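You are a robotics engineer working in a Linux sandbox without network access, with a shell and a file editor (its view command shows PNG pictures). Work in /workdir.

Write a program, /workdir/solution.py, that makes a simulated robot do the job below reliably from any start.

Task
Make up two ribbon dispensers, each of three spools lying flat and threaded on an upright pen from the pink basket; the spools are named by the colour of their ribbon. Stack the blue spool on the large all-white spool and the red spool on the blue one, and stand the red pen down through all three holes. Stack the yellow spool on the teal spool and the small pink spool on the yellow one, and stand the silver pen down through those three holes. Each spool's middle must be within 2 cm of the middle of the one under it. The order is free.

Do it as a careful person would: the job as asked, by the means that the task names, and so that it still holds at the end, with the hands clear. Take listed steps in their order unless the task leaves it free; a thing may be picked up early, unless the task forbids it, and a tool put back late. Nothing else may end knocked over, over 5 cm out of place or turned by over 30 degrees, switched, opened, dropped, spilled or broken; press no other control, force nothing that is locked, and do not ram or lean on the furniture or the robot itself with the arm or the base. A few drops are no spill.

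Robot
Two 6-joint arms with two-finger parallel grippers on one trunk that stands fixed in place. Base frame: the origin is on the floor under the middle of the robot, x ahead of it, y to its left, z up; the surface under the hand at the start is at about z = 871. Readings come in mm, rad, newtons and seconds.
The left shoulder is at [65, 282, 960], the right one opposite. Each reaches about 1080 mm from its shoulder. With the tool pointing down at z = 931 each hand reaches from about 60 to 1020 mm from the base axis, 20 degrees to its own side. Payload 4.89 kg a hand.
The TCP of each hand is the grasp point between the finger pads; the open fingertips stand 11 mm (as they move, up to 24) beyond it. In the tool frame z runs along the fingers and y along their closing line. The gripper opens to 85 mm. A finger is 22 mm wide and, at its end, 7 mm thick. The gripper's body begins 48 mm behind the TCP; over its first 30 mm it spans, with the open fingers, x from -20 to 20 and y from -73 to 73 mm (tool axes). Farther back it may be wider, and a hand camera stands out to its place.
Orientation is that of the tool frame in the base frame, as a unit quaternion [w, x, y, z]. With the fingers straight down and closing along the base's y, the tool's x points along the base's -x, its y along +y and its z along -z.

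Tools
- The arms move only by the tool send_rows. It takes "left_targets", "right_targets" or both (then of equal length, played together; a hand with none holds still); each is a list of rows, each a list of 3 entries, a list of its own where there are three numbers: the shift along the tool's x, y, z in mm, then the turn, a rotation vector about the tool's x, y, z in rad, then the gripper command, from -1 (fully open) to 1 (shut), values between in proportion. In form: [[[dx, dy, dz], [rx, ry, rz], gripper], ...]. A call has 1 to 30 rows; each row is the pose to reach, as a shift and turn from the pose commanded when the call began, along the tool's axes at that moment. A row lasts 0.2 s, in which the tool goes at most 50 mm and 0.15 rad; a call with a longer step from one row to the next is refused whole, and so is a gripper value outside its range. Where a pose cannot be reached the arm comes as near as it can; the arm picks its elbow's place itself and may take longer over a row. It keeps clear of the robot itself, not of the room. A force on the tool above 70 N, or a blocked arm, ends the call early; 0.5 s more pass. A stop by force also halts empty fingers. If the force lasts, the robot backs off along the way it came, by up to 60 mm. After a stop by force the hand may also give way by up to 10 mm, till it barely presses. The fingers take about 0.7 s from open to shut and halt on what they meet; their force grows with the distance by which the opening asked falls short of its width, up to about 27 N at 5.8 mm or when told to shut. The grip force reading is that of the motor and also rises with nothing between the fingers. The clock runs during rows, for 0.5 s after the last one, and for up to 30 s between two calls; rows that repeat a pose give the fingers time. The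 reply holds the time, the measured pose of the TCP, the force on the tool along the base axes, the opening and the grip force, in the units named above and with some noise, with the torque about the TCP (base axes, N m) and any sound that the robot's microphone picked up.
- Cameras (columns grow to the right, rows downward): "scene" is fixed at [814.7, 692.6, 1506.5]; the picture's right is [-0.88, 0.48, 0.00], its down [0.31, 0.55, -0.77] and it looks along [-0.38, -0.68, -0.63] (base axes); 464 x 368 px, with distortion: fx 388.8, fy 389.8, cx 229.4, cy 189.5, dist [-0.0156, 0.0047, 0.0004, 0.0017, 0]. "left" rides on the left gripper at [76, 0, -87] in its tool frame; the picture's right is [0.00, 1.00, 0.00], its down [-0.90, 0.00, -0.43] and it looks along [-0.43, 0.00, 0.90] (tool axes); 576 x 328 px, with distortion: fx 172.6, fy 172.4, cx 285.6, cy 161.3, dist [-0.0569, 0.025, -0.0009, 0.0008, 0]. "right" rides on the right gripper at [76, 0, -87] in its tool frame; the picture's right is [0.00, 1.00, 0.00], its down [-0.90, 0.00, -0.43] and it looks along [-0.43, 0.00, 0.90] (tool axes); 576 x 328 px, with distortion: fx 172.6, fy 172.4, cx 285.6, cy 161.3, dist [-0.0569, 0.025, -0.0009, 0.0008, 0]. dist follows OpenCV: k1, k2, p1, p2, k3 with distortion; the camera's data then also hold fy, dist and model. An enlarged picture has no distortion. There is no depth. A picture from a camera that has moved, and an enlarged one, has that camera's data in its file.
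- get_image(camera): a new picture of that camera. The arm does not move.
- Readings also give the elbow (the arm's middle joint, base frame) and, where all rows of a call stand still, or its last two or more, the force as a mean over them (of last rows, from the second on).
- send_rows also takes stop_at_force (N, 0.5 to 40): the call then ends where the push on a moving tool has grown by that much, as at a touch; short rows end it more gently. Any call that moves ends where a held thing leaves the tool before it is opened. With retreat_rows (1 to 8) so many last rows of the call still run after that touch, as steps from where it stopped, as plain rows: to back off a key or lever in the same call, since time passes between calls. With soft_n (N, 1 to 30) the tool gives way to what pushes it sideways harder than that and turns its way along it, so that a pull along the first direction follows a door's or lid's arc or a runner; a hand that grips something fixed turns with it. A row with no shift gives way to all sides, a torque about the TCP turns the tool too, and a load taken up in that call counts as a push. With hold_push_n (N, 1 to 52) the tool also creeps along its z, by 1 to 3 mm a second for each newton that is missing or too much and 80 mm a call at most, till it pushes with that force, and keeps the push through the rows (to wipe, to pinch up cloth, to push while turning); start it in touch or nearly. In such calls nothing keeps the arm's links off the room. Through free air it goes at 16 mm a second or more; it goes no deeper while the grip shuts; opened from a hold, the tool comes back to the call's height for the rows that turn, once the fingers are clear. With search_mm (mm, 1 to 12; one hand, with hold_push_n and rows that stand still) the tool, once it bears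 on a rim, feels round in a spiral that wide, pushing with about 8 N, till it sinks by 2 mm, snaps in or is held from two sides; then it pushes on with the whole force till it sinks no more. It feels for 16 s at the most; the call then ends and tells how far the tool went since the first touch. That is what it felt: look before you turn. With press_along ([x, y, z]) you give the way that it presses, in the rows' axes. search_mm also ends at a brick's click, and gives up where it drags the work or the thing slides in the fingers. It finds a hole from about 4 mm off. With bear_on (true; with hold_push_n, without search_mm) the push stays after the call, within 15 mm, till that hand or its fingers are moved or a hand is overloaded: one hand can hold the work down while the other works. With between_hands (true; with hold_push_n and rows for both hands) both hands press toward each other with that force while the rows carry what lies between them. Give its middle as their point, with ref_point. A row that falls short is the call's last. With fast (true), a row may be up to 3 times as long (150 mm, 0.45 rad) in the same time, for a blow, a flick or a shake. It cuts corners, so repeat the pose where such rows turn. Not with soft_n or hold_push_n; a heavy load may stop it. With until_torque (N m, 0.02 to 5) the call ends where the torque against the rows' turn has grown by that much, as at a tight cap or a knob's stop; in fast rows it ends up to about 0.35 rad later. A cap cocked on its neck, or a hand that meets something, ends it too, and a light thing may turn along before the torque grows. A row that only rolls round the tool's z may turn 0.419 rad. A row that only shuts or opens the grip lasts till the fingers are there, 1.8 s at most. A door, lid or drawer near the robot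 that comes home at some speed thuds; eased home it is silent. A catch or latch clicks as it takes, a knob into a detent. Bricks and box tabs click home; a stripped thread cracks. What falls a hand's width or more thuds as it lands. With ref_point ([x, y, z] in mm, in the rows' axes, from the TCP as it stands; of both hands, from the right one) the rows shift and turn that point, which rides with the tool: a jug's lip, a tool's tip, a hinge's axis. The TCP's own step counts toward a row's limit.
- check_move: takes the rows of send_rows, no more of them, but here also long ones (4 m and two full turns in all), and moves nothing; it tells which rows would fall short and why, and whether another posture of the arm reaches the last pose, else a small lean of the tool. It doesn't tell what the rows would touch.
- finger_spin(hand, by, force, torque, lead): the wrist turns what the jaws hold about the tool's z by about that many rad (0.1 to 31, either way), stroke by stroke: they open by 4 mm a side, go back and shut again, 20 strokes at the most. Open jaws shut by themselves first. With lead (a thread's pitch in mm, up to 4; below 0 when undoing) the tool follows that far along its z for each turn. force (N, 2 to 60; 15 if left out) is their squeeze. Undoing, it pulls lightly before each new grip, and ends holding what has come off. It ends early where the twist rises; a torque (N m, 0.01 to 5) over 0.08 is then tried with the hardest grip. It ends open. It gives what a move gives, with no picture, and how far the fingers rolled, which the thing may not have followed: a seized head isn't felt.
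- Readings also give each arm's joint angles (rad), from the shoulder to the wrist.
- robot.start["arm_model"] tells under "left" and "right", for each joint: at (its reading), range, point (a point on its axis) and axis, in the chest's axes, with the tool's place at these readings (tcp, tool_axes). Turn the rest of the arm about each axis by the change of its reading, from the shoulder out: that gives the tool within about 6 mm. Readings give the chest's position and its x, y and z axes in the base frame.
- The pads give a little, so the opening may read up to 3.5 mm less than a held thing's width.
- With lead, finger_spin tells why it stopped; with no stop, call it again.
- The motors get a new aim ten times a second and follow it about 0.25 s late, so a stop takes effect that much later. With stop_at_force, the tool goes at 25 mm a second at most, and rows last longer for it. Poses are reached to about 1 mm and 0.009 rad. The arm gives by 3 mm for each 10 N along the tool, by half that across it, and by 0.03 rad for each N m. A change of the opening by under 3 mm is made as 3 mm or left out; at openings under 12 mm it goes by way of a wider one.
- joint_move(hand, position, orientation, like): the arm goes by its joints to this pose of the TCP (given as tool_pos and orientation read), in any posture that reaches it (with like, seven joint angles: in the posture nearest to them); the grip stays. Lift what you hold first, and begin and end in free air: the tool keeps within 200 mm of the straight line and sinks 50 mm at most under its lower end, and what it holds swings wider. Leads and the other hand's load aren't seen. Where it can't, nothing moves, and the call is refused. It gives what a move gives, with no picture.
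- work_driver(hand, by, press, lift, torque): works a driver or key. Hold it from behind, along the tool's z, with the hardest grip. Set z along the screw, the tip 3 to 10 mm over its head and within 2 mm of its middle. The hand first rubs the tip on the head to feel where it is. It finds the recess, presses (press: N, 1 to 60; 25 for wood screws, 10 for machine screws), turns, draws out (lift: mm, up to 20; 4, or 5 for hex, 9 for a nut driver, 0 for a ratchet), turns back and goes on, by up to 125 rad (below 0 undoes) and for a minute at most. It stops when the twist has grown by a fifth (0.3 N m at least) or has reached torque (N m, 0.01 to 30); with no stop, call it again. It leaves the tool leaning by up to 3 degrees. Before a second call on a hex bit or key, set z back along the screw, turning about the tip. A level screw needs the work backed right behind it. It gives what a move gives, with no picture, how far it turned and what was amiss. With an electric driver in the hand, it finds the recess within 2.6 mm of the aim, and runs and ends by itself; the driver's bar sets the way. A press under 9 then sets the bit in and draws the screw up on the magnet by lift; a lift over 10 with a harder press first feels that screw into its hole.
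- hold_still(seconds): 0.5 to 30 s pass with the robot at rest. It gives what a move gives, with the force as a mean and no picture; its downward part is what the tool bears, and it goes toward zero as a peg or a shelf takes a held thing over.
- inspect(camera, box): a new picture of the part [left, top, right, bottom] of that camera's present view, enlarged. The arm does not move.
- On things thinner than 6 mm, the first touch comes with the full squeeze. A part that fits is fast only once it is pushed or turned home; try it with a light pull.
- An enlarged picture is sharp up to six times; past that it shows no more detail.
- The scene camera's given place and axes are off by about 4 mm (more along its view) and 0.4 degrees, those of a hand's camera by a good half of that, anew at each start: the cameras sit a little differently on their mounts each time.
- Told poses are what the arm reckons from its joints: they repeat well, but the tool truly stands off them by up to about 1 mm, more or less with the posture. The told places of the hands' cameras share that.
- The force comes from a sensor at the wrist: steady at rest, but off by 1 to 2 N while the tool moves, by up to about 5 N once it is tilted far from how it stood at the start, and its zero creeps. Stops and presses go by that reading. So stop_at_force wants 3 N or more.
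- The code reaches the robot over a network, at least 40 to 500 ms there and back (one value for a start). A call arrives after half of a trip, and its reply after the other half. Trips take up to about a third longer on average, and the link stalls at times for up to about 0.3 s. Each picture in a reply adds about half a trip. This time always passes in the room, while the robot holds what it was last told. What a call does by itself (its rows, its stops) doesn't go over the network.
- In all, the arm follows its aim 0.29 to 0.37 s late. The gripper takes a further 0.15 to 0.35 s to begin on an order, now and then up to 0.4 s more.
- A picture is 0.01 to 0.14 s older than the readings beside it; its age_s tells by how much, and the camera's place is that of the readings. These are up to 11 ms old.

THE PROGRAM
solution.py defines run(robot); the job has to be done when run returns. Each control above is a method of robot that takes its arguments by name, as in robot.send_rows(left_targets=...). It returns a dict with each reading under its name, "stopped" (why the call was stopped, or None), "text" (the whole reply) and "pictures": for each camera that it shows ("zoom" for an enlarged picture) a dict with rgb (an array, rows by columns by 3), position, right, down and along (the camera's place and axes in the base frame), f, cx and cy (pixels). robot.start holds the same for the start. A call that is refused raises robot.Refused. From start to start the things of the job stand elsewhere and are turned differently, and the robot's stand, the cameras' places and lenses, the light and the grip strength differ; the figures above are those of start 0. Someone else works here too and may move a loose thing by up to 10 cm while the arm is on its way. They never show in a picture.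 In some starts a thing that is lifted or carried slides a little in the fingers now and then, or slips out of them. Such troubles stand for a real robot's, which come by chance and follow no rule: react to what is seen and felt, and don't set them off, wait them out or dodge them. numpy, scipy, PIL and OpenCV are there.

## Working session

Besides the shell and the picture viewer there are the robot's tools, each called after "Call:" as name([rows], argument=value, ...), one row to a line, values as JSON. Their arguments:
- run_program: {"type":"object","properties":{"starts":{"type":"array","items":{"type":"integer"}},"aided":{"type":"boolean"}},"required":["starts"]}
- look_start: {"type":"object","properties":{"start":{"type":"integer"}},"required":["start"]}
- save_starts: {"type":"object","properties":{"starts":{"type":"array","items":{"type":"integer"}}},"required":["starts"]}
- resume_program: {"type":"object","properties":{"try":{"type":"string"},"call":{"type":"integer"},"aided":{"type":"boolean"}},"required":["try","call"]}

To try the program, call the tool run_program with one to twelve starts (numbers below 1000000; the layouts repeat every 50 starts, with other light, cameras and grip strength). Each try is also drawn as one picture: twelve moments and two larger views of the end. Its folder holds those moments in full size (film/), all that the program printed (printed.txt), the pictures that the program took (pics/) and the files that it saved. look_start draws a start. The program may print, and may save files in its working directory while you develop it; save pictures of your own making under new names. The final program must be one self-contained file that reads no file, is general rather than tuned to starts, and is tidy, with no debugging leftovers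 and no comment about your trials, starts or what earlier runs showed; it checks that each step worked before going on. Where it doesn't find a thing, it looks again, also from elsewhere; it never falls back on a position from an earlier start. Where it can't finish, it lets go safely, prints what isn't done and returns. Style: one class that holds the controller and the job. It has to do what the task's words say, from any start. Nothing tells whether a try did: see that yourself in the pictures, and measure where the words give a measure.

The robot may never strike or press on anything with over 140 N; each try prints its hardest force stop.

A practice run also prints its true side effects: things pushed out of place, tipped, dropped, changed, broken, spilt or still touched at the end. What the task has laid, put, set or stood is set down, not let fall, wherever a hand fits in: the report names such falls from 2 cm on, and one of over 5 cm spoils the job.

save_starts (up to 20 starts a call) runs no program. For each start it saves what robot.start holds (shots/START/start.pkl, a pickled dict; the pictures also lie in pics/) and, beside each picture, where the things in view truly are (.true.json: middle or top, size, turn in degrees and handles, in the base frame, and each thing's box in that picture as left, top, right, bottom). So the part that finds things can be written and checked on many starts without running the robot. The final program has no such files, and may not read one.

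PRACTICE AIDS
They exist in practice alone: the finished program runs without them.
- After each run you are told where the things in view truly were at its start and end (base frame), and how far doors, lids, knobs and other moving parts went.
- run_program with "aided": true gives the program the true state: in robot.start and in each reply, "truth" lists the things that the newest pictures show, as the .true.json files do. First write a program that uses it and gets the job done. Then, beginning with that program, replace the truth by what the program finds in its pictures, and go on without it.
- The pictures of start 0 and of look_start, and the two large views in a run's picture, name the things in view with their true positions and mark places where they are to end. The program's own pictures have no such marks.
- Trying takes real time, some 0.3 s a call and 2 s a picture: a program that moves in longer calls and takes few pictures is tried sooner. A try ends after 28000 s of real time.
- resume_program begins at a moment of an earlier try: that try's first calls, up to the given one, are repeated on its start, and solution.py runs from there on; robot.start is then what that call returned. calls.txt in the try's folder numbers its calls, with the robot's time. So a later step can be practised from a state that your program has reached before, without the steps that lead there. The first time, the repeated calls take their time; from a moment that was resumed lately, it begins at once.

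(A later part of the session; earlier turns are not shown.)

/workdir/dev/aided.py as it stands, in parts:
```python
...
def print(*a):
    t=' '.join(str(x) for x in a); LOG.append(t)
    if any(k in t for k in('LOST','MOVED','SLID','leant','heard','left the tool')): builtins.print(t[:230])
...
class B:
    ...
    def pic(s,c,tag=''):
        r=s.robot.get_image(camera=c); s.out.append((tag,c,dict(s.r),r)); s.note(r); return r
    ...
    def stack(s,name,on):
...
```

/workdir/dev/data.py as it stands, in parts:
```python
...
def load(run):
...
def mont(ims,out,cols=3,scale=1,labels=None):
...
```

```bash
cd /workdir && cat dev/geo.py; cat tmp/tab.txt | head -80
```

```text
import sys; sys.path.insert(0,'/workdir/dev')
from clear import *
from scipy.ndimage import map_coordinates
import os
Z=np.array([0,0,1.])
OBS['bag']=lambda P:sdbox(P,np.array([600,-513,1162]),np.array([75,138,49]))
def unit(v): return np.array(v,float)/np.linalg.norm(v)
def swing(a,b):
    c=np.cross(a,b); n=np.linalg.norm(c)
    return np.eye(3) if n<1e-9 else Rot.from_rotvec(c/n*np.arctan2(n,a@b)).as_matrix()
def arm(h,p,R):
    s=1 if h=='right' else -1; b=np.array([60,-420*s,960.]); z=R[:,2]; W=p-242*z-b
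    r=np.hypot(*W[:2]); a=np.arctan2(W[1],W[0])-s*np.arcsin(134/r)
    f=np.array([np.cos(a),np.sin(a),0]); n=s*np.array([-np.sin(a),np.cos(a),0])
    u=unit(np.cross(n,z))*-s          # wrist 1 -> wrist 2
    W1=W-100*u; E=W1-127*n; d=np.hypot(E@f,E[2]); ce=(425**2+d*d-392**2)/(2*425*d)
    th=np.arctan2(E[2],E@f)+np.arccos(min(1,ce)); el=425*(np.cos(th)*f+np.sin(th)*Z)+7*n
    P=np.vstack([np.linspace(el,E,25),np.linspace(E-20*n,W1,12),np.linspace(W1-10*u,W+10*u,10),np.linspace(W-20*z,W+90*z,8)])+b
    return P,d,np.arccos(z@n)
def seg(P,c,d,L):
    t=np.clip((P-c)@d,-L/2,L/2); return np.linalg.norm(P-c-t[:,None]*d,axis=1)-4.5
GR={}
def clr(h,p,R,w,pens=(),offs=([0,-50,0],[100,50,0],[0,50,0],[100,-50,0])):
    if w not in GR: G=gripper(w); GR[w]={'pad':G['pad'][::2],'hand':G['hand']}
    G=GR[w]; out={}; O=dict(OBS)
    for i,x in enumerate(pens): O['pen%d'%i]=lambda P,x=x:seg(P,*x)
    A=[arm(h,p+np.array(o),R) for o in offs]; AP=np.vstack([a[0]-o for a,o in zip(A,offs)])
    PP=G['pad']@R.T+p; HP=G['hand']@R.T+p; HP=HP[HP[:,2]<1260]
    for k,f in O.items():
        if k in('tin','bottle') and min(PP[:,2].min(),HP[:,2].min())>970: continue
        out['pad-'+k]=f(PP).min(); out['hand-'+k]=f(HP).min() if k!='jar' else (f(HP[HP[:,2]<1090]).min() if (HP[:,2]<1090).any() else 30)
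        if k in('bag','pile'): out['arm-'+k]=f(AP).min()-41
    out['reach']=815-max(a[1] for a in A)
    return out
def show(m,n=4): return ' '.join(f'{k}:{v:.0f}' for k,v in sorted(m.items(),key=lambda x:x[1])[:n])
if __name__=='__main__':
    for h in('left','right'):
        p,R,J=fk(h,D['arm_model'][h]['at']); P=arm(h,p,R)[0]; print(P[[0,24,36]],J[2:5])
    c,d,L=PENS['silver']; top=c+d*L/2; R=down(-90,20); p=top-d*16-R[:,2]*ext(9)+R[:,2]*3
    for dx in(0,-20,-41): print(dx,show(clr('right',p+[dx,0,0],R,14)))
    p=p+[-41,0,0]; piv=np.array([663,-323,902.])
    for a in range(0,41,5):
        Q=Rot.from_euler('x',-a,degrees=True).as_matrix(); print(a,show(clr('right',piv+Q@(p-piv),Q@R,9)))
0 [0. 0. 0.] [([681.0, -346.0, 952.0], 28, -98.0), ([682.0, -282.0, 947.0], 20, -91.0)]
       blue[760 290] pink[502 127] red[511 305] teal[757 180] white[653 199] yel[659 320]
       [(32, 'blue', 'teal'), (32, 'blue', 'yel'), (32, 'teal', 'white'), (52, 'white', 'yel')]
1 [100.   0.   0.] [([781.0, -346.0, 952.0], 28, -98.0), ([782.0, -282.0, 947.0], 20, -91.0)]
       blue[851 258] pink[613  80] red[620 280] teal[870 160] white[679 179] yel[761 212]
       [(19, 'white', 'yel'), (22, 'blue', 'teal'), (28, 'blue', 'yel'), (37, 'red', 'white')]
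2 [  0. -50.   0.] [([681.0, -396.0, 952.0], 28, -98.0), ([682.0, -332.0, 947.0], 20, -91.0)]
       blue[760 240] pink[554 106] red[515 258] teal[770 110] white[630 140] yel[625 276]
       [(21, 'pink', 'white'), (38, 'red', 'yel'), (52, 'blue', 'teal'), (67, 'blue', 'yel')]
3 [100.   0.   0.] [([781.0, -346.0, 952.0], 28, -98.0), ([782.0, -282.0, 947.0], 20, -91.0)]
       blue[860 268] pink[609 124] red[615 295] teal[877 142] white[730 190] yel[748 304]
       [(45, 'blue', 'yel'), (46, 'white', 'yel'), (49, 'blue', 'teal'), (60, 'red', 'yel')]
4 [ 0. 50.  0.] [([681.0, -296.0, 952.0], 28, -98.0), ([682.0, -232.0, 947.0], 20, -91.0)]
       blue[740 351] pink[516 101] red[513 314] teal[785 196] white[630 240] yel[608 371]
       [(38, 'red', 'yel'), (58, 'red', 'white'), (61, 'blue', 'yel'), (64, 'white', 'yel')]
5 [100.   0.   0.] [([781.0, -346.0, 952.0], 28, -98.0), ([782.0, -282.0, 947.0], 20, -91.0)]
       blue[845 285] pink[653 107] red[615 208] teal[870 160] white[730 190] yel[737 286]
       [(27, 'white', 'yel'), (35, 'blue', 'yel'), (36, 'red', 'white'), (42, 'pink', 'red')]
6 [100.  50.   0.] [([781.0, -296.0, 952.0], 28, -98.0), ([782.0, -232.0, 947.0], 20, -91.0)]
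       blue[864 360] pink[625 190] red[616 359] teal[870 210] white[730 240] yel[741 339]
       [(31, 'white', 'yel'), (52, 'blue', 'yel'), (54, 'pink', 'white'), (54, 'red', 'yel')]
7 [50. 50.  0.] [([731.0, -296.0, 952.0], 28, -98.0), ([732.0, -232.0, 947.0], 20, -91.0)]
       blue[810 304] pink[563 172] red[575 307] teal[846 187] white[680 240] yel[688 379]
       [(44, 'blue', 'teal'), (45, 'red', 'white'), (61, 'red', 'yel'), (65, 'blue', 'white')]
8 [ 50. -50.   0.] [([731.0, -396.0, 952.0], 28, -98.0), ([732.0, -332.0, 947.0], 20, -91.0)]
       blue[814 228] pink[570  71] red[567 257] teal[820 110] white[680 140] yel[675 276]
       [(37, 'red', 'yel'), (40, 'blue', 'teal'), (67, 'white', 'yel'), (68, 'pink', 'white')]
9 [50. 50.  0.] [([731.0, -296.0, 952.0], 28, -98.0), ([732.0, -232.0, 947.0], 20, -91.0)]
       blue[810 340] pink[564 131] red[570 330] teal[807 218] white[686 266] yel[715 370]
       [(27, 'blue', 'yel'), (39, 'white', 'yel'), (44, 'blue', 'teal'), (52, 'red', 'white')]
10 [100.   0.   0.] [([781.0, -346.0, 952.0], 28, -98.0), ([782.0, -282.0, 947.0], 20, -91.0)]
       blue[860 290] pink[628  91] red[630 304] teal[889 151] white[754 200] yel[741 319]
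       [(39, 'red', 'yel'), (49, 'blue', 'yel'), (51, 'white', 'yel'), (59, 'blue', 'white')]
11 [50.  0.  0.] [([731.0, -346.0, 952.0], 28, -98.0), ([732.0, -282.0, 947.0], 20, -91.0)]
       blue[810 290] pink[587  67] red[570 280] teal[820 160] white[667 204] yel[705 330]
       [(39, 'blue', 'yel'), (43, 'red', 'white'), (52, 'blue', 'teal'), (63, 'white', 'yel')]
12 [50.  0.  0.] [([731.0, -346.0, 952.0], 28, -98.0), ([732.0, -282.0, 947.0], 20, -91.0)]
       blue[806 282] pink[600 155] red[570 280] teal[840 146] white[680 190] yel[665 290]
       [(23, 'red', 'yel'), (25, 'pink', 'white'), (32, 'white', 'yel'), (62, 'blue', 'teal')]
13 [50.  0.  0.] [([731.0, -346.0, 952.0], 28, -98.0), ([732.0, -282.0, 947.0], 20, -91.0)]
       blue[817 284] pink[548 121] red[595 325] teal[820 160] white[674 218] yel[718 320]
       [(32, 'blue', 'yel'), (42, 'white', 'yel'), (46, 'blue', 'teal'), (50, 'red', 'yel')]
14 [100.   0.   0.] [([781.0, -346.0, 952.0], 28, -98.0), ([782.0, -282.0, 947.0], 20, -91.0)]
       blue[848 321] pink[652 140] red[660 302] teal[870 160] white[730 190] yel[756 276]
       [(21, 'white', 'yel'), (26, 'red', 'yel'), (29, 'blue', 'yel'), (31, 'pink', 'white')]
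15 [50.  0.  0.] [([731.0, -346.0, 952.0], 28, -98.0), ([732.0, -282.0, 947.0], 20, -91.0)]
       blue[820 322] pink[543 112] red[594 301] teal[841 140] white[711 194] yel[703 331]
       [(40, 'red', 'yel'), (44, 'blue', 'yel'), (67, 'teal', 'white'), (68, 'white', 'yel')]
16 [0. 0. 0.] [([681.0, -346.0, 952.0], 28, -98.0), ([682.0, -282.0, 947.0], 20, -91.0)]
       blue[741 312] pink[522 102] red[514 321] teal[770 160] white[630 190] yel[622 300]
       [(37, 'red', 'yel'), (41, 'white', 'yel'), (47, 'blue', 'yel'), (69, 'teal', 'white')]
17 [100.  50.   0.] [([781.0, -296.0, 952.0], 28, -98.0), ([782.0, -232.0, 947.0], 20, -91.0)]
       blue[840 323] pink[582 161] red[639 347] teal[870 210] white[730 240] yel[740 350]
       [(28, 'red', 'yel'), (31, 'blue', 'yel'), (39, 'blue', 'teal'), (41, 'white', 'yel')]
18 [ 0. 50.  0.] [([681.0, -296.0, 952.0], 28, -98.0), ([682.0, -232.0, 947.0], 20, -91.0)]
       blue[773 332] pink[531 124] red[516 359] teal[796 201] white[647 243] yel[638 334]
       [(22, 'white', 'yel'), (52, 'red', 'yel'), (55, 'blue', 'teal'), (62, 'blue', 'yel')]
19 [0. 0. 0.] [([681.0, -346.0, 952.0], 28, -98.0), ([682.0, -282.0, 947.0], 20, -91.0)]
       blue[760 290] pink[534 127] red[520 280] teal[795 133] white[644 192] yel[639 323]
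       [(52, 'blue', 'yel'), (54, 'red', 'yel'), (62, 'white', 'yel'), (66, 'pink', 'white')]
20 [50.  0.  0.] [([731.0, -346.0, 952.0], 28, -98.0), ([732.0, -282.0, 947.0], 20, -91.0)]
       blue[805 313] pink[541 173] red[589 326] teal[820 160] white[690 205] yel[690 300]
       [(26, 'white', 'yel'), (31, 'red', 'yel'), (43, 'blue', 'yel'), (64, 'teal', 'white')]
21 [100.   0.   0.] [([781.0, -346.0, 952.0], 28, -98.0), ([782.0, -282.0, 947.0], 20, -91.0)]
       blue[860 290] pink[617  98] red[616 324] teal[870 160] white[730 190] yel[761 296]
       [(26, 'blue', 'yel'), (41, 'white', 'yel'), (52, 'blue', 'teal'), (69, 'teal', 'white')]
22 [50.  0.  0.] [([731.0, -346.0, 952.0], 28, -98.0), ([732.0, -282.0, 947.0], 20, -91.0)]
       blue[797 267] pink[559  83] red[574 240] teal[820 160] white[680 190] yel[682 307]
       [(31, 'blue', 'teal'), (37, 'red', 'white'), (48, 'white', 'yel'), (49, 'blue', 'yel')]
23 [0. 0. 0.] [([681.0, -346.0, 952.0], 28, -98.0), ([682.0, -282.0, 947.0], 20, -91.0)]
       blue[760 290] pink[522 175] red[523 302] teal[770 160] white[647 200] yel[641 310]
       [(41, 'white', 'yel'), (45, 'red', 'yel'), (48, 'blue', 'yel'), (52, 'blue', 'teal')]
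24 [50. 50.  0.] [([731.0, -296.0, 952.0], 28, -98.0), ([732.0, -232.0, 947.0], 20, -91.0)]
       blue[803 310] pink[599 158] red[594 369] teal[820 210] white[680 240] yel[694 330]
       [(22, 'white', 'yel'), (23, 'blue', 'teal'), (34, 'red', 'yel'), (38, 'blue', 'yel')]
25 [50.  0.  0.] [([731.0, -346.0, 952.0], 28, -98.0), ([732.0, -282.0, 947.0], 20, -91.0)]
       blue[810 290] pink[587  68] red[576 207] teal[850 136] white[680 190] yel[706 334]
       [(25, 'red', 'white'), (40, 'blue', 'yel'), (73, 'pink', 'red'), (77, 'white', 'yel')]
26 [100.  50.   0.] [([781.0, -296.0, 952.0], 28, -98.0), ([782.0, -232.0, 947.0], 20, -91.0)]
       blue[878 367] pink[590 158] red[619 315] teal[866 197] white[730 240] yel[769 346]
```

View /workdir/start0/pics/000_scene.png

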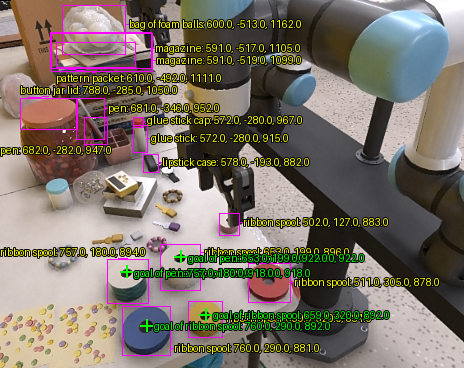

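```bash
cd /workdir && cat > tmp/v1.py <<'E'
import sys; sys.path.insert(0,'dev')
from data import *
D=load('009_start5')
for i,d in enumerate(D): print(i,d['tag'],d['cam'],d['zoom'],d['pic']['rgb'].shape,round(d['pic']['f']))
ims=[d['pic']['rgb'] for d in D if d['tag'] in('survey','calib')]
mont(ims,'tmp/a.png',4,.7)
print(D[1]['pic'].keys(), D[1]['T']['pink'])
E
python tmp/v1.py
```

```text
0  right False (328, 576, 3) 173
1 survey left False (328, 576, 3) 173
2 survey left True (326, 576, 3) 308
3 survey left False (328, 576, 3) 173
4 survey left True (326, 576, 3) 308
5 survey left False (328, 576, 3) 173
6 survey left True (326, 576, 3) 308
7 calib right False (328, 576, 3) 173
8 calib right True (326, 576, 3) 404
9 calib right False (328, 576, 3) 173
10 calib right True (326, 576, 3) 363
11 high yellow left True (326, 576, 3) 525
12 pre yellow left True (326, 576, 3) 429
13 held yellow left True (326, 576, 3) 318
14 target teal left False (328, 576, 3) 173
15 carried yellow left True (326, 576, 3) 272
16 placed yellow left True (326, 576, 3) 392
17 high blue left True (326, 576, 3) 520
18 pre blue left True (326, 576, 3) 429
19 held blue left True (326, 576, 3) 303
20 target white left False (328, 576, 3) 173
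21 carried blue left True (326, 576, 3) 258
22 placed blue left True (326, 576, 3) 383
23 high pink left True (326, 576, 3) 520
24 pre pink left True (326, 576, 3) 433
25 held pink left True (326, 576, 3) 322
26 target yellow left False (328, 576, 3) 173
27 carried pink left True (326, 576, 3) 277
28 placed pink left True (326, 576, 3) 371
29 high red left True (326, 576, 3) 524
30 pre red left True (326, 576, 3) 419
31 held red left True (326, 576, 3) 309
32 target blue left False (328, 576, 3) 173
33 carried red left True (326, 576, 3) 263
34 placed red left True (326, 576, 3) 353
35 pens right True (326, 576, 3) 358
36 pens right True (326, 576, 3) 358
37 pre pinch right True (326, 576, 3) 362
38 pinch right True (326, 576, 3) 385
39  scene True (374, 464, 3) 1235
40 pinched right True (326, 576, 3) 388
41 released right False (328, 576, 3) 173
42 pens right True (326, 576, 3) 358
43 pens right True (326, 576, 3) 360
44  scene True (374, 464, 3) 1235
45 pre left True (326, 576, 3) 330
46 held left True (326, 576, 3) 249
47 lifted left True (326, 576, 3) 238
48 hover left True (326, 576, 3) 361
49 side right True (326, 576, 3) 435
50  scene True (374, 464, 3) 959
51 in left True (326, 576, 3) 259
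52 done left True (326, 576, 3) 312
53 done right True (326, 576, 3) 435
54 pens right True (326, 576, 3) 358
55 pens right True (326, 576, 3) 358
56 pre pinch right True (326, 576, 3) 369
57 pinch right True (326, 576, 3) 396
58  scene True (374, 464, 3) 1184
59 pinched right True (326, 576, 3) 396
60 released right False (328, 576, 3) 173
61 pens right True (326, 576, 3) 360
62 pens right True (326, 576, 3) 360
63  scene True (374, 464, 3) 1184
64 pre left True (326, 576, 3) 322
65 held left True (326, 576, 3) 243
66 lifted left True (326, 576, 3) 228
67 hover left True (326, 576, 3) 314
68 side right True (326, 576, 3) 435
69  scene True (374, 464, 3) 1006
70 in left True (326, 576, 3) 252
71 done left True (326, 576, 3) 303
72 done right True (326, 576, 3) 435
73  scene False (368, 464, 3) 352
74  left False (328, 576, 3) 173
dict_keys(['position', 'right', 'down', 'along', 'f', 'cx', 'cy', 'fy', 'dist', 'model', 'age_s', 'rgb']) {'name': 'ribbon spool', 'centre': [653.0, 107.0, 883.0], 'size': [48.0, 46.0, 24.0], 'yaw': -158.0, 'tilt': 0, 'foot_top_z': [871.0, 895.0]}
```

View /workdir/tmp/a.png

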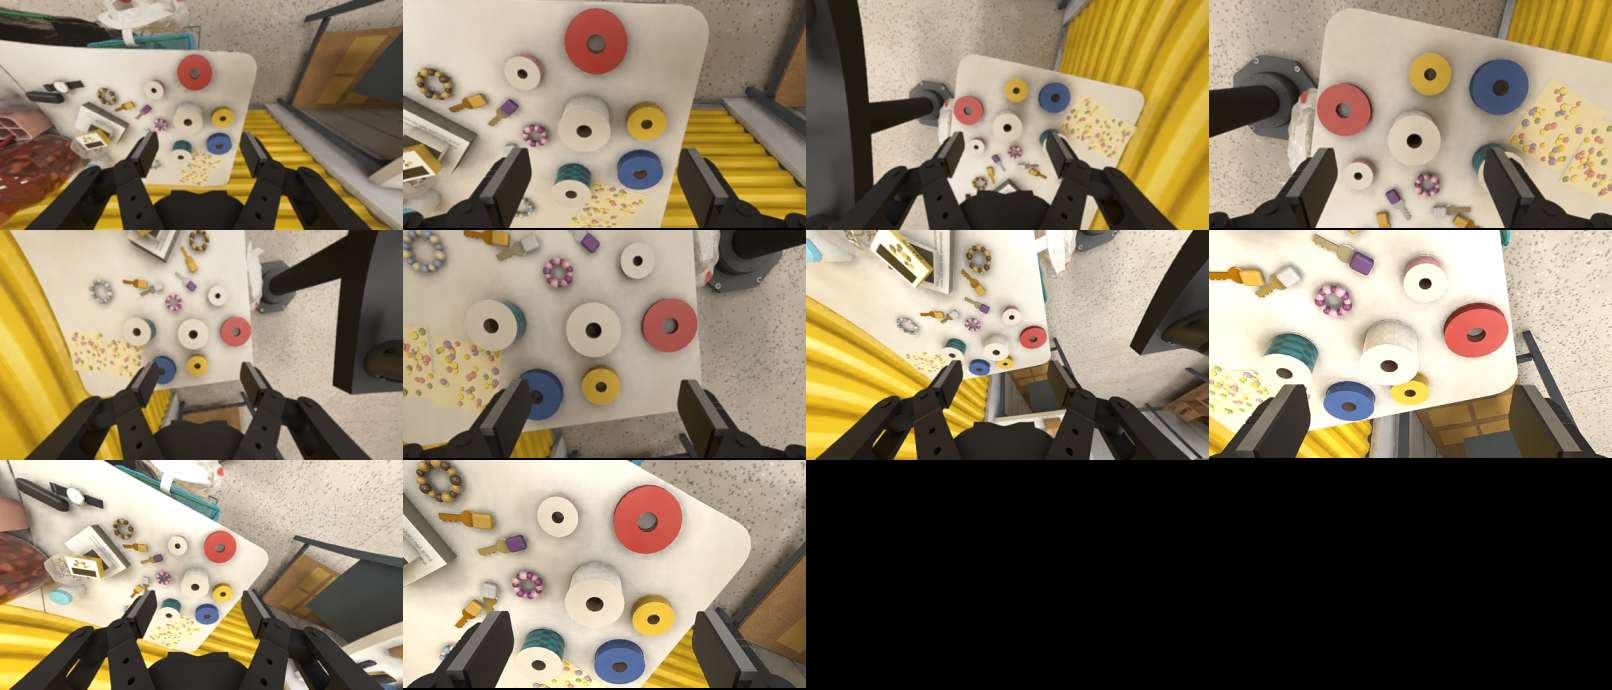

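```bash
cd /workdir && cat > tmp/v1.py <<'E'
import sys; sys.path.insert(0,'dev')
from data import *
D=load('009_start5')
ims=[d['pic']['rgb'] for d in D[11:35]]
mont(ims,'tmp/b.png',4,.7,[d['tag'] for d in D[11:35]])
E
python tmp/v1.py
```

```text
(no output)
```

View /workdir/tmp/b.png

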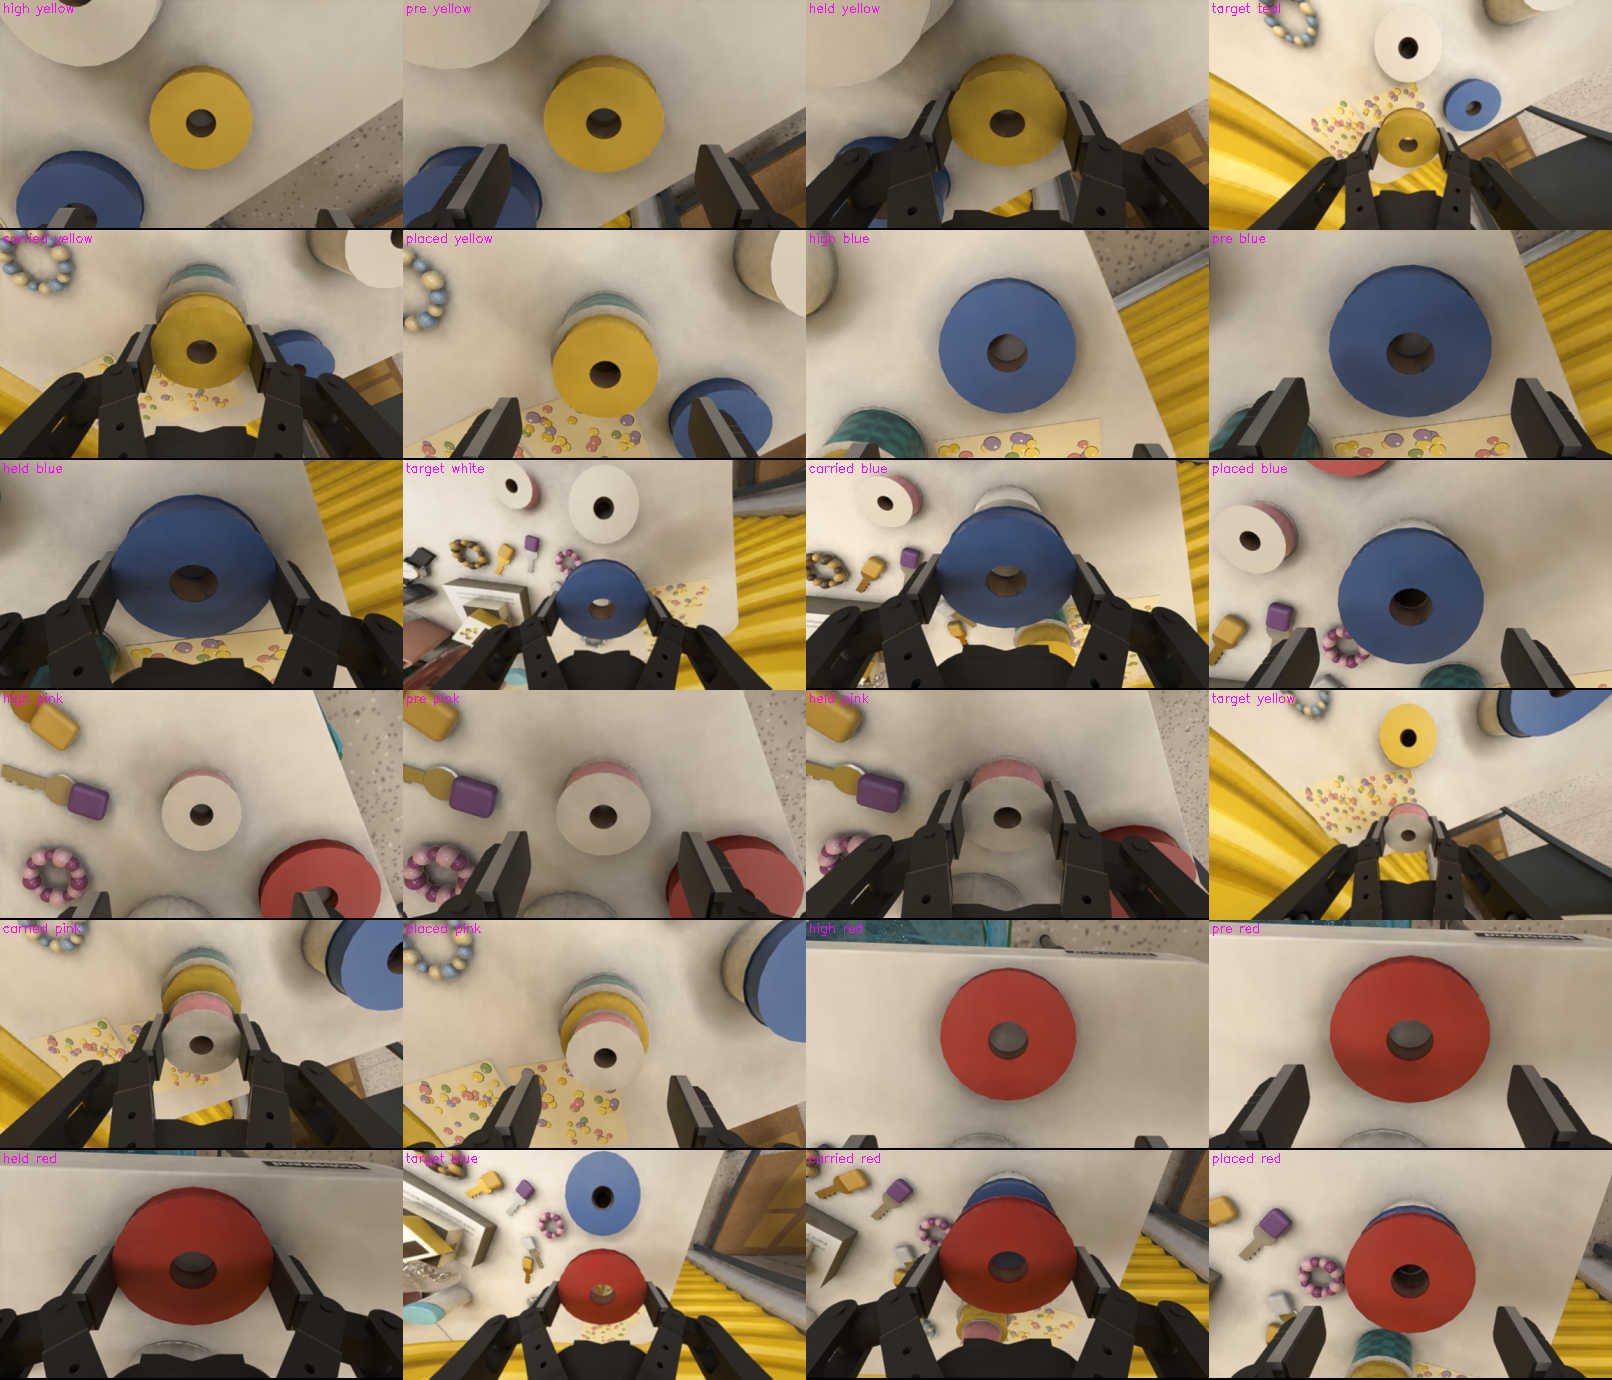

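```bash
cd /workdir && cat > dev/vis.py <<'E'
import numpy as np, cv2
from scipy.spatial.transform import Rotation as Rot
from scipy.optimize import least_squares
Z=np.array([0,0,1.]); TABLE=871.
SP={'pink':(48,24),'yellow':(62,20),'teal':(72,45),'white':(76,50),'red':(84,14),'blue':(84,20)}
def unit(v): return np.asarray(v,float)/np.linalg.norm(v)
def rv(v): return Rot.from_rotvec(v).as_matrix()
def swing(a,b):
    c=np.cross(a,b); n=np.linalg.norm(c)
    return np.eye(3) if n<1e-9 else rv(c/n*np.arctan2(n,a@b))
def mkview(pic,mount=np.zeros(6)):
    v=dict(img=np.log(pic['rgb'].astype(np.float32)+8),o0=np.array(pic['position'],float),A0=np.array([pic['right'],pic['down'],pic['along']],float),
           f=np.array([pic['f'],pic.get('fy',pic['f'])]),c=np.array([pic['cx'],pic['cy']]),dist=pic.get('dist'),rgb=pic['rgb'])
    remount(v,mount); return v
def remount(v,m):
    v['o']=v['o0']+m[:3]@v['A0']; v['A']=rv(m[3:]/300)@v['A0']
def project(v,P):
    q=(P-v['o'])@v['A'].T; d=np.maximum(q[...,2],1e-3); x,y=q[...,0]/d,q[...,1]/d
    if v['dist'] is not None:
        k1,k2,p1,p2,_=v['dist']; r=x*x+y*y; k=1+k1*r+k2*r*r
        x,y=x*k+2*p1*x*y+p2*(r+2*x*x),y*k+p1*(r+2*y*y)+2*p2*x*y
    return np.stack([x,y],-1)*v['f']+v['c']
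def sample(v,P):
    uv=np.clip(project(v,P),-9,9999).astype(np.float32); h,w=v['img'].shape[:2]
    ok=(uv[...,0]>1)&(uv[...,0]<w-2)&(uv[...,1]>1)&(uv[...,1]<h-2)
    return cv2.remap(v['img'],uv[...,0],uv[...,1],cv2.INTER_LINEAR,borderMode=cv2.BORDER_REPLICATE),ok
def grid(lo,hi,z,s):
    x,y=np.meshgrid(np.arange(lo[0],hi[0],s),np.arange(lo[1],hi[1],s)); return np.dstack([x,y,np.full_like(x,z)])
E
cat > tmp/v2.py <<'E'
import sys; sys.path.insert(0,'dev')
from data import *; from vis import *
import glob,os
runs=[os.path.basename(r) for r in sorted(glob.glob('runs/009*'))]
col={k:[] for k in SP}; side={k:[] for k in SP}; rad={k:[] for k in SP}
for run in runs:
    for d in load(run):
        t=d['tag'].split()
        if not d['zoom'] or not t or t[0] not in('survey','calib','high','pre','held','placed'): continue
        v=mkview(d['pic'])
        for k,(D,H) in SP.items():
            if k not in d['T'] or d['T'][k]['tilt']>3: continue
            if t[0] not in('survey','calib') and t[-1]!=k: continue
            c=np.array(d['T'][k]['centre'])+Z*H/2
            a=np.linspace(0,6.28,40); u=np.stack([np.cos(a),np.sin(a),0*a],-1)
            C,ok=sample(v,(c+u*D*.33)[None])
            if ok.all() and C.mean(-1).min()>3.7:
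                m=np.median(C[0],0); col[k].append([m[0]-m[1],m[1]-m[2],m.mean()])
            e=unit(v['o']-c); s=(u@e)>.3
            if s.sum()>2:
                C,ok=sample(v,(c+u[s]*D*.47-Z*H/2)[None])
                if ok.all(): m=np.median(C[0],0); side[k].append([m[0]-m[1],m[1]-m[2],m.mean()])
for k in SP:
    print(k,len(col[k]),np.percentile(col[k],[0,5,50,95,100],axis=0).T)
    print('  side',len(side[k]),np.percentile(side[k],[0,10,50,90,100],axis=0).T)
E
python tmp/v2.py
```

```text
pink 82 [[-0.02  0.03  0.07  0.14  0.18]
 [ 0.05  0.07  0.12  0.27  0.36]
 [ 3.88  4.38  5.12  5.39  5.55]]
  side 78 [[ 0.07  0.22  0.31  0.37  0.41]
 [-0.03 -0.01  0.04  0.11  1.  ]
 [ 3.91  4.42  4.74  5.04  5.38]]
yellow 85 [[-0.04  0.14  0.22  0.25  0.29]
 [ 0.37  0.79  1.    1.12  1.23]
 [ 3.9   4.19  4.7   4.91  5.19]]
  side 82 [[-0.01  0.14  0.2   0.24  0.29]
 [ 0.06  0.64  0.77  0.86  0.92]
 [ 4.1   4.25  4.5   4.81  5.55]]
teal 37 [[-0.   -0.    0.07  0.1   0.1 ]
 [ 0.08  0.08  0.12  0.15  0.17]
 [ 4.1   5.08  5.22  5.4   5.54]]
  side 39 [[-0.51 -0.46 -0.36 -0.13  0.05]
 [-0.01  0.01  0.05  0.08  0.09]
 [ 4.13  4.22  4.4   4.59  4.76]]
white 40 [[-0.01 -0.    0.06  0.09  0.1 ]
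 [ 0.05  0.08  0.11  0.14  0.15]
 [ 5.03  5.05  5.23  5.4   5.56]]
  side 30 [[-0.03  0.02  0.05  0.07  0.12]
 [ 0.04  0.06  0.1   0.15  0.2 ]
 [ 4.87  4.92  5.03  5.23  5.41]]
red 50 [[0.61 0.63 0.82 0.94 0.95]
 [0.06 0.06 0.12 0.28 0.34]
 [3.94 4.12 4.51 4.78 4.96]]
  side 57 [[0.58 0.63 0.78 0.88 0.98]
 [0.04 0.09 0.13 0.18 0.23]
 [3.59 3.89 4.29 4.64 4.9 ]]
blue 71 [[-0.31 -0.26 -0.2  -0.12 -0.08]
 [-0.38 -0.36 -0.3  -0.19 -0.07]
 [ 3.95  4.08  4.43  4.65  4.94]]
  side 67 [[-0.25 -0.22 -0.17 -0.12 -0.08]
 [-0.35 -0.32 -0.28 -0.24 -0.19]
 [ 3.97  4.08  4.32  4.53  4.64]]
```

```bash
cd /workdir && cat >> dev/vis.py <<'E'
HUE={'white':(-.1,.26,-.05,.42),'yellow':(-.1,.42,.55,2),'red':(.45,2,-.15,.48),'blue':(-.6,0,-.8,-.09),'teal':(-1,-.12,-.12,.25),'pink':(.18,.55,-.1,.18)}
def coloured(C,name):
    a,b=C[...,0]-C[...,1],C[...,1]-C[...,2]; a0,a1,b0,b1=HUE[name]
    return (a>a0)&(a<a1)&(b>b0)&(b<b1)&(C.max(-1)>(3.9 if name=='white' else 3.5))
def face(name): return 'white' if name in('teal','pink') else name
def ringmap(v,name,G):
    D=SP[name][0]; s=G[0,1,0]-G[0,0,0]; C,ok=sample(v,G)
    B=cv2.GaussianBlur(C,(0,0),.8); gx=cv2.Sobel(B,-1,1,0)/8; gy=cv2.Sobel(B,-1,0,1)/8
    xx,yy,xy=(gx*gx).sum(-1),(gy*gy).sum(-1),(gx*gy).sum(-1)
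    n=int(D/2/s)+3; x,y=np.meshgrid(*[np.arange(-n,n+1)*s]*2); r=np.hypot(x,y)+1e-6
    def mean(im,k): return cv2.filter2D(im.astype(np.float32),-1,k.astype(np.float32),borderType=cv2.BORDER_CONSTANT)
    def ring(R,tau):
        k=np.exp(-((r-R)/s)**2*1.5); k/=k.sum(); w=ok/(xx+yy+tau**2)
        return mean((xx-yy)*w,k*(x*x-y*y)/r**2)+mean(2*xy*w,k*2*x*y/r**2)
    band=(r>.15*D+2.5*s)&(r<D/2-2*s); core=r<.15*D-s*.7
    plain=mean(ok*coloured(C,face(name))*(xx+yy<.04**2),band/band.sum())
    lum=C.max(-1); dark=mean(lum,band/band.sum())-mean(lum,core/core.sum())
    hole=np.clip(ring(.15*D,.05),0,1); rim=np.clip(ring(D/2,.012),0,1)
    S=plain*hole*(.3+.7*rim)
    if face(name)=='white': S*=np.clip(dark/.6,0,1)
    return S
E
cat > tmp/v3.py <<'E'
import sys; sys.path.insert(0,'dev')
from data import *; from vis import *
import glob,os,time
runs=[os.path.basename(r) for r in sorted(glob.glob('runs/009*'))]
for run in runs:
    Dd=load(run); T={}
    for d in Dd[:11]: T.update(d['T'])
    print(run)
    for k,(D,H) in SP.items():
        G=grid((430,-60),(1020,480),TABLE+H,1.5); row=''
        for d in Dd[1:11]:
            v=mkview(d['pic']); S=ringmap(v,k,G)
            near=np.linalg.norm(G[...,:2]-T[k]['centre'][:2],axis=-1)<6
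            oth=np.min([np.linalg.norm(G[...,:2]-T[j]['centre'][:2],axis=-1) for j in SP],0)>30
            far=np.linalg.norm(G[...,:2]-T[k]['centre'][:2],axis=-1)>15
            row+=f' {S[near].max():.2f}/{S[far].max():.2f}/{S[oth].max():.2f}'
        print(f'{k:7s}',row.replace('0.','.'))
E
time python tmp/v3.py
```

```text
009_start10
pink     .79/.15/.08 .83/.13/.09 .35/.14/.11 .44/.18/.09 .78/.13/.11 .65/.16/.07 .74/.18/.06 .80/.16/.06 .88/.16/.09 .88/.18/.10
yellow   .54/.06/.06 .72/.06/.06 .70/.04/.04 .83/.05/.04 .65/.04/.03 .81/.05/.02 .48/.06/.06 .70/.07/.06 .55/.05/.05 .72/.05/.03
teal     .57/.57/.12 .62/.65/.11 .00/.69/.15 .00/.69/.13 .77/.81/.15 .84/.79/.12 .52/.74/.15 .58/.78/.15 .52/.69/.12 .61/.70/.13
white    .65/.37/.12 .73/.34/.11 .77/.16/.16 .84/.15/.15 .89/.41/.15 .92/.46/.12 .70/.34/.15 .77/.33/.16 .72/.41/.13 .75/.38/.14
red      .70/.04/.04 .78/.03/.03 .73/.04/.03 .79/.03/.03 .39/.03/.03 .48/.04/.04 .49/.05/.05 .72/.05/.05 .58/.13/.04 .75/.11/.04
blue     .66/.05/.05 .73/.05/.05 .78/.04/.04 .86/.03/.03 .07/.02/.02 .10/.03/.03 .40/.19/.05 .61/.12/.06 .56/.08/.04 .63/.05/.05
009_start11
pink     .74/.17/.06 .75/.18/.08 .02/.19/.10 .01/.22/.12 .70/.18/.10 .00/.19/.11 .85/.16/.06 .08/.10/.09 .91/.15/.09 .00/.16/.10
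yellow   .59/.04/.04 .76/.05/.04 .67/.05/.05 .81/.04/.04 .65/.04/.03 .79/.05/.02 .61/.07/.07 .81/.07/.07 .36/.05/.05 .52/.05/.03
teal     .66/.72/.12 .72/.75/.12 .49/.76/.17 .55/.81/.17 .80/.85/.16 .87/.85/.07 .69/.76/.16 .76/.71/.11 .69/.61/.13 .76/.55/.13
white    .80/.41/.12 .82/.37/.13 .76/.36/.17 .80/.39/.18 .86/.45/.15 .90/.51/.07 .83/.42/.16 .86/.38/.12 .88/.40/.13 .86/.41/.13
red      .68/.04/.04 .19/.03/.03 .64/.04/.03 .77/.04/.03 .47/.09/.04 .58/.08/.04 .72/.05/.05 .82/.05/.05 .73/.05/.04 .83/.04/.04
blue     .60/.04/.04 .71/.04/.04 .78/.04/.03 .87/.04/.03 .72/.04/.04 .84/.03/.03 .58/.07/.07 .81/.07/.07 .68/.05/.05 .82/.04/.04
009_start12
pink     .91/.16/.08 .93/.14/.09 .36/.14/.09 .42/.15/.08 .84/.15/.11 .89/.16/.11 .86/.15/.12 .88/.13/.13 .92/.19/.09 .89/.16/.08
yellow   .69/.06/.06 .85/.05/.05 .78/.05/.05 .88/.04/.04 .75/.04/.03 .84/.04/.02 .60/.05/.05 .84/.07/.07 .65/.04/.04 .83/.05/.03
teal     .68/.64/.12 .75/.59/.12 .41/.80/.18 .44/.76/.16 .86/.82/.16 .91/.76/.07 .71/.76/.18 .78/.70/.12 .57/.66/.14 .60/.59/.13
white    .80/.46/.12 .83/.46/.13 .92/.27/.19 .91/.28/.17 .93/.52/.16 .94/.54/.08 .80/.42/.17 .87/.40/.14 .85/.42/.14 .85/.38/.14
red      .77/.04/.04 .18/.03/.02 .75/.04/.03 .81/.03/.03 .55/.04/.03 .62/.03/.03 .70/.05/.05 .84/.05/.05 .72/.05/.04 .82/.04/.04
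blue     .73/.05/.04 .83/.04/.04 .85/.04/.04 .91/.04/.04 .82/.05/.04 .89/.04/.03 .69/.06/.06 .87/.07/.06 .73/.05/.04 .85/.05/.03
009_start3
pink     .87/.15/.09 .89/.15/.09 .04/.14/.07 .05/.17/.07 .80/.16/.08 .85/.17/.08 .78/.15/.11 .88/.11/.11 .93/.23/.12 .91/.14/.10
yellow   .59/.05/.05 .76/.04/.04 .69/.04/.03 .83/.05/.03 .69/.04/.02 .83/.05/.01 .52/.05/.05 .77/.06/.06 .63/.04/.04 .84/.05/.02
teal     .61/.60/.12 .76/.49/.11 .02/.71/.15 .01/.64/.14 .81/.80/.15 .82/.76/.12 .70/.77/.16 .75/.71/.15 .46/.63/.14 .53/.57/.12
white    .70/.47/.12 .71/.46/.12 .80/.17/.17 .85/.16/.16 .89/.56/.15 .93/.50/.13 .80/.43/.16 .81/.41/.16 .71/.31/.14 .72/.32/.14
red      .74/.05/.03 .84/.04/.03 .74/.04/.03 .81/.03/.03 .41/.04/.03 .50/.04/.03 .66/.05/.04 .84/.05/.05 .69/.04/.04 .80/.04/.04
blue     .61/.04/.04 .75/.04/.04 .76/.04/.03 .86/.03/.03 .11/.02/.02 .15/.02/.02 .63/.06/.05 .84/.07/.06 .65/.05/.05 .79/.04/.04
009_start4
pink     .74/.16/.08 .00/.17/.09 .59/.18/.12 .70/.20/.10 .50/.19/.06 .30/.16/.08 .75/.16/.13 .40/.11/.09 .89/.16/.09 .00/.14/.08
yellow   .71/.05/.04 .82/.05/.04 .75/.06/.06 .05/.03/.03 .03/.06/.06 .05/.03/.01 .41/.07/.07 .49/.06/.06 .67/.06/.06 .85/.05/.05
teal     .71/.75/.13 .79/.71/.13 .77/.65/.11 .89/.70/.07 .88/.64/.14 .92/.73/.14 .65/.79/.18 .77/.75/.14 .71/.77/.16 .73/.71/.15
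white    .87/.45/.14 .89/.44/.14 .73/.50/.11 .81/.54/.07 .69/.55/.13 .85/.54/.15 .78/.40/.19 .88/.35/.16 .89/.43/.15 .87/.41/.15
red      .57/.04/.03 .00/.00/.00 .73/.04/.03 .68/.04/.03 .66/.06/.03 .76/.08/.04 .76/.05/.05 .82/.05/.05 .73/.05/.05 .45/.03/.03
blue     .66/.05/.05 .76/.04/.04 .79/.04/.03 .74/.04/.03 .66/.05/.05 .80/.05/.05 .63/.07/.07 .80/.07/.07 .11/.04/.03 .15/.05/.03
009_start5
pink     .74/.18/.08 .83/.15/.08 .66/.15/.15 .75/.17/.10 .84/.16/.10 .83/.17/.07 .83/.17/.09 .82/.12/.11 .91/.14/.09 .94/.13/.10
yellow   .58/.05/.05 .76/.04/.04 .69/.05/.05 .82/.04/.04 .67/.04/.02 .80/.04/.02 .45/.06/.06 .71/.06/.06 .58/.05/.05 .85/.05/.03
teal     .61/.65/.13 .73/.72/.11 .01/.77/.16 .01/.77/.14 .80/.90/.14 .85/.86/.12 .47/.77/.16 .52/.68/.13 .70/.63/.14 .77/.59/.11
white    .71/.40/.12 .79/.38/.12 .81/.16/.16 .89/.16/.16 .90/.46/.13 .90/.44/.12 .83/.35/.16 .75/.35/.15 .81/.47/.15 .79/.48/.13
red      .69/.04/.03 .81/.04/.03 .67/.03/.03 .75/.04/.03 .66/.03/.03 .76/.03/.03 .71/.07/.04 .81/.09/.04 .75/.04/.03 .84/.03/.03
blue     .67/.05/.05 .78/.04/.04 .79/.05/.03 .88/.04/.03 .20/.03/.02 .25/.03/.03 .69/.07/.07 .88/.07/.07 .72/.04/.04 .87/.04/.04
009_start7
pink     .90/.16/.09 .11/.13/.08 .69/.14/.12 .70/.13/.10 .73/.14/.10 .75/.18/.10 .76/.16/.16 .81/.13/.12 .92/.15/.08 .46/.16/.07
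yellow   .62/.04/.03 .79/.05/.03 .73/.05/.05 .12/.04/.03 .68/.05/.03 .82/.05/.01 .56/.06/.06 .76/.07/.05 .34/.04/.04 .45/.04/.03
teal     .65/.66/.13 .72/.64/.13 .21/.77/.18 .23/.80/.16 .88/.83/.18 .91/.79/.15 .52/.74/.18 .67/.68/.15 .63/.66/.15 .79/.60/.14
white    .78/.43/.12 .78/.42/.14 .83/.19/.19 .86/.17/.17 .89/.46/.18 .91/.56/.16 .84/.32/.19 .89/.36/.16 .86/.41/.15 .86/.41/.15
red      .78/.04/.04 .30/.03/.03 .79/.04/.03 .82/.04/.03 .16/.03/.02 .19/.03/.03 .64/.05/.05 .75/.05/.05 .69/.04/.04 .83/.04/.04
blue     .64/.04/.04 .76/.04/.03 .79/.04/.03 .86/.04/.03 .77/.04/.04 .86/.04/.03 .63/.07/.06 .86/.08/.06 .67/.05/.04 .83/.05/.04
009_start9
pink     .87/.13/.10 .13/.11/.08 .35/.17/.16 .38/.19/.09 .68/.13/.08 .84/.14/.08 .74/.17/.13 .81/.12/.12 .92/.15/.08 .00/.14/.08
yellow   .59/.04/.04 .76/.05/.04 .75/.06/.06 .43/.04/.03 .66/.04/.03 .81/.05/.02 .47/.06/.06 .69/.06/.06 .01/.05/.05 .02/.04/.04
teal     .73/.69/.13 .72/.68/.13 .87/.79/.18 .87/.80/.14 .90/.81/.16 .90/.77/.14 .75/.82/.16 .85/.72/.14 .75/.74/.13 .80/.64/.12
white    .80/.35/.13 .80/.33/.14 .89/.48/.19 .88/.48/.17 .88/.48/.16 .90/.51/.15 .84/.41/.17 .91/.44/.15 .91/.52/.13 .90/.50/.13
red      .78/.04/.04 .21/.03/.03 .78/.04/.03 .60/.03/.03 .08/.02/.02 .10/.02/.02 .34/.05/.04 .54/.06/.05 .71/.05/.05 .81/.04/.03
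blue     .18/.03/.03 .21/.04/.03 .86/.04/.03 .88/.04/.03 .83/.04/.03 .90/.04/.04 .62/.07/.06 .85/.06/.06 .75/.05/.04 .88/.05/.04
real	2m15.174s
user	2m14.497s
sys	0m1.551s
```

```bash
cd /workdir && cat >> dev/vis.py <<'E'
def edges(v,c,n,R,win,floor):
    """Rays to the strongest colour step near the circle (c,n,R), one for each of many radii."""
    a=np.linspace(0,2*np.pi,60,endpoint=False); u=np.stack([np.cos(a),np.sin(a),0*a],-1)@swing(Z,n).T
    px=max(np.linalg.norm(c-v['o'])/v['f'][0],.25); s=px/3; m=int(win/s)+5; t=np.arange(-m,m+1)*s
    side=np.cross(u,n); C=0
    for k in(-1,0,1): x,ok=sample(v,c+u[:,None]*(R+t)[:,None]+side[:,None]*k*px*.7); C=C+x/3
    C=cv2.GaussianBlur(C,(9,1),1.5); g=np.linalg.norm(C[:,6:]-C[:,:-6],axis=-1); t=t[3:-3]
    peak=np.zeros_like(g); peak[:,1:-1]=g[:,1:-1]*((g[:,1:-1]>=g[:,:-2])&(g[:,1:-1]>g[:,2:]))
    i=(np.minimum(peak,.4+.1*peak)*np.exp(-(t/win)**2)).argmax(1); j=np.arange(len(i)); good=ok.all(1)&(peak[j,i]>floor); i,j=i[good],j[good]
    sub=(g[j,i-1]-g[j,i+1])/(2*(g[j,i-1]-2*g[j,i]+g[j,i+1])-1e-9)
    return (c+u[j]*(R+t[i]+sub*s)[:,None]-v['o'])@v['A'].T
def radial(v,q,c,n):
    d=q@v['A']; P=v['o']+d*((c-v['o'])@n/(d@n))[:,None]; return np.linalg.norm(P-c,axis=1)
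def seek(v,name,at,z,reach,s=1.):
    m=reach+SP[name][0]/2+5; G=grid(at[:2]-m,at[:2]+m,z,s); S=ringmap(v,name,G)*(np.linalg.norm(G[...,:2]-at[:2],axis=-1)<reach)
    i=np.unravel_index(S.argmax(),S.shape); return G[i],S[i]
E
cat > tmp/v4.py <<'E'
import sys; sys.path.insert(0,'dev')
from data import *; from vis import *
import glob,os,time
runs=[os.path.basename(r) for r in sorted(glob.glob('runs/009*'))]
rat={k:[] for k in SP}; ims=[]
for run in runs:
    for d in load(run):
        t=d['tag'].split()
        if not d['zoom'] or not t or t[0] not in('survey','high','pre','placed'): continue
        v=mkview(d['pic'])
        for k,(D,H) in SP.items():
            if k not in d['T'] or d['T'][k]['tilt']>1: continue
            if t[0] not in('survey',) and t[-1]!=k: continue
            if t[0]=='survey' and k not in('teal','white'): continue
            c0=np.array(d['T'][k]['centre'])+Z*H/2
            c,sc=seek(v,k,c0,c0[2],10)
            if sc<.5: continue
            p=np.r_[c[:2],.15*D,D/2]
            for win in(2.5,1.5,1):
                c=np.r_[p[:2],c0[2]]; qh=edges(v,c,Z,p[2],win,.12); qr=edges(v,c,Z,p[3],win,.035)
                f=lambda p:np.r_[radial(v,qh,np.r_[p[:2],c0[2]],Z)-p[2],radial(v,qr,np.r_[p[:2],c0[2]],Z)-p[3]]
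                p=least_squares(f,p,loss='cauchy',f_scale=.3).x
            rat[k].append([p[2],p[3],p[2]/p[3]*D/2,np.median(abs(f(p))),len(qh),len(qr),sc])
            if run=='009_start11':
                im=v['rgb'].copy()
                for uv in project(v,np.vstack([qh,qr])@v['A']+v['o']): cv2.circle(im,tuple(np.round(uv).astype(int)),1,(0,255,0),-1)
                ims.append(im)
for k in SP: print(k,len(rat[k]),np.median(rat[k],0),np.std(rat[k],0))
mont(ims[:12],'tmp/a.png',3,1)
E
time python tmp/v4.py
```

```text
pink 38 [ 6.83 23.68  6.9   0.06 60.   60.    0.84] [0.14 0.2  0.12 0.02 0.   2.33 0.06]
yellow 35 [ 9.03 30.42  9.16  0.08 60.   60.    0.85] [0.13 0.34 0.07 0.01 0.   2.   0.04]
teal 19 [10.03 35.75  9.99  0.13 60.   53.    0.84] [0.36 0.31 0.39 0.05 0.   6.18 0.1 ]
white 24 [10.49 37.55 10.62  0.1  60.   59.    0.87] [0.33 0.24 0.33 0.03 0.   3.36 0.07]
red 19 [12.3  41.25 12.53  0.1  60.   60.    0.82] [0.17 0.52 0.04 0.02 0.   0.   0.04]
blue 24 [12.28 41.35 12.47  0.07 60.   60.    0.87] [0.16 0.47 0.05 0.02 0.   3.79 0.07]
real	0m15.614s
user	0m14.254s
sys	0m1.075s
```

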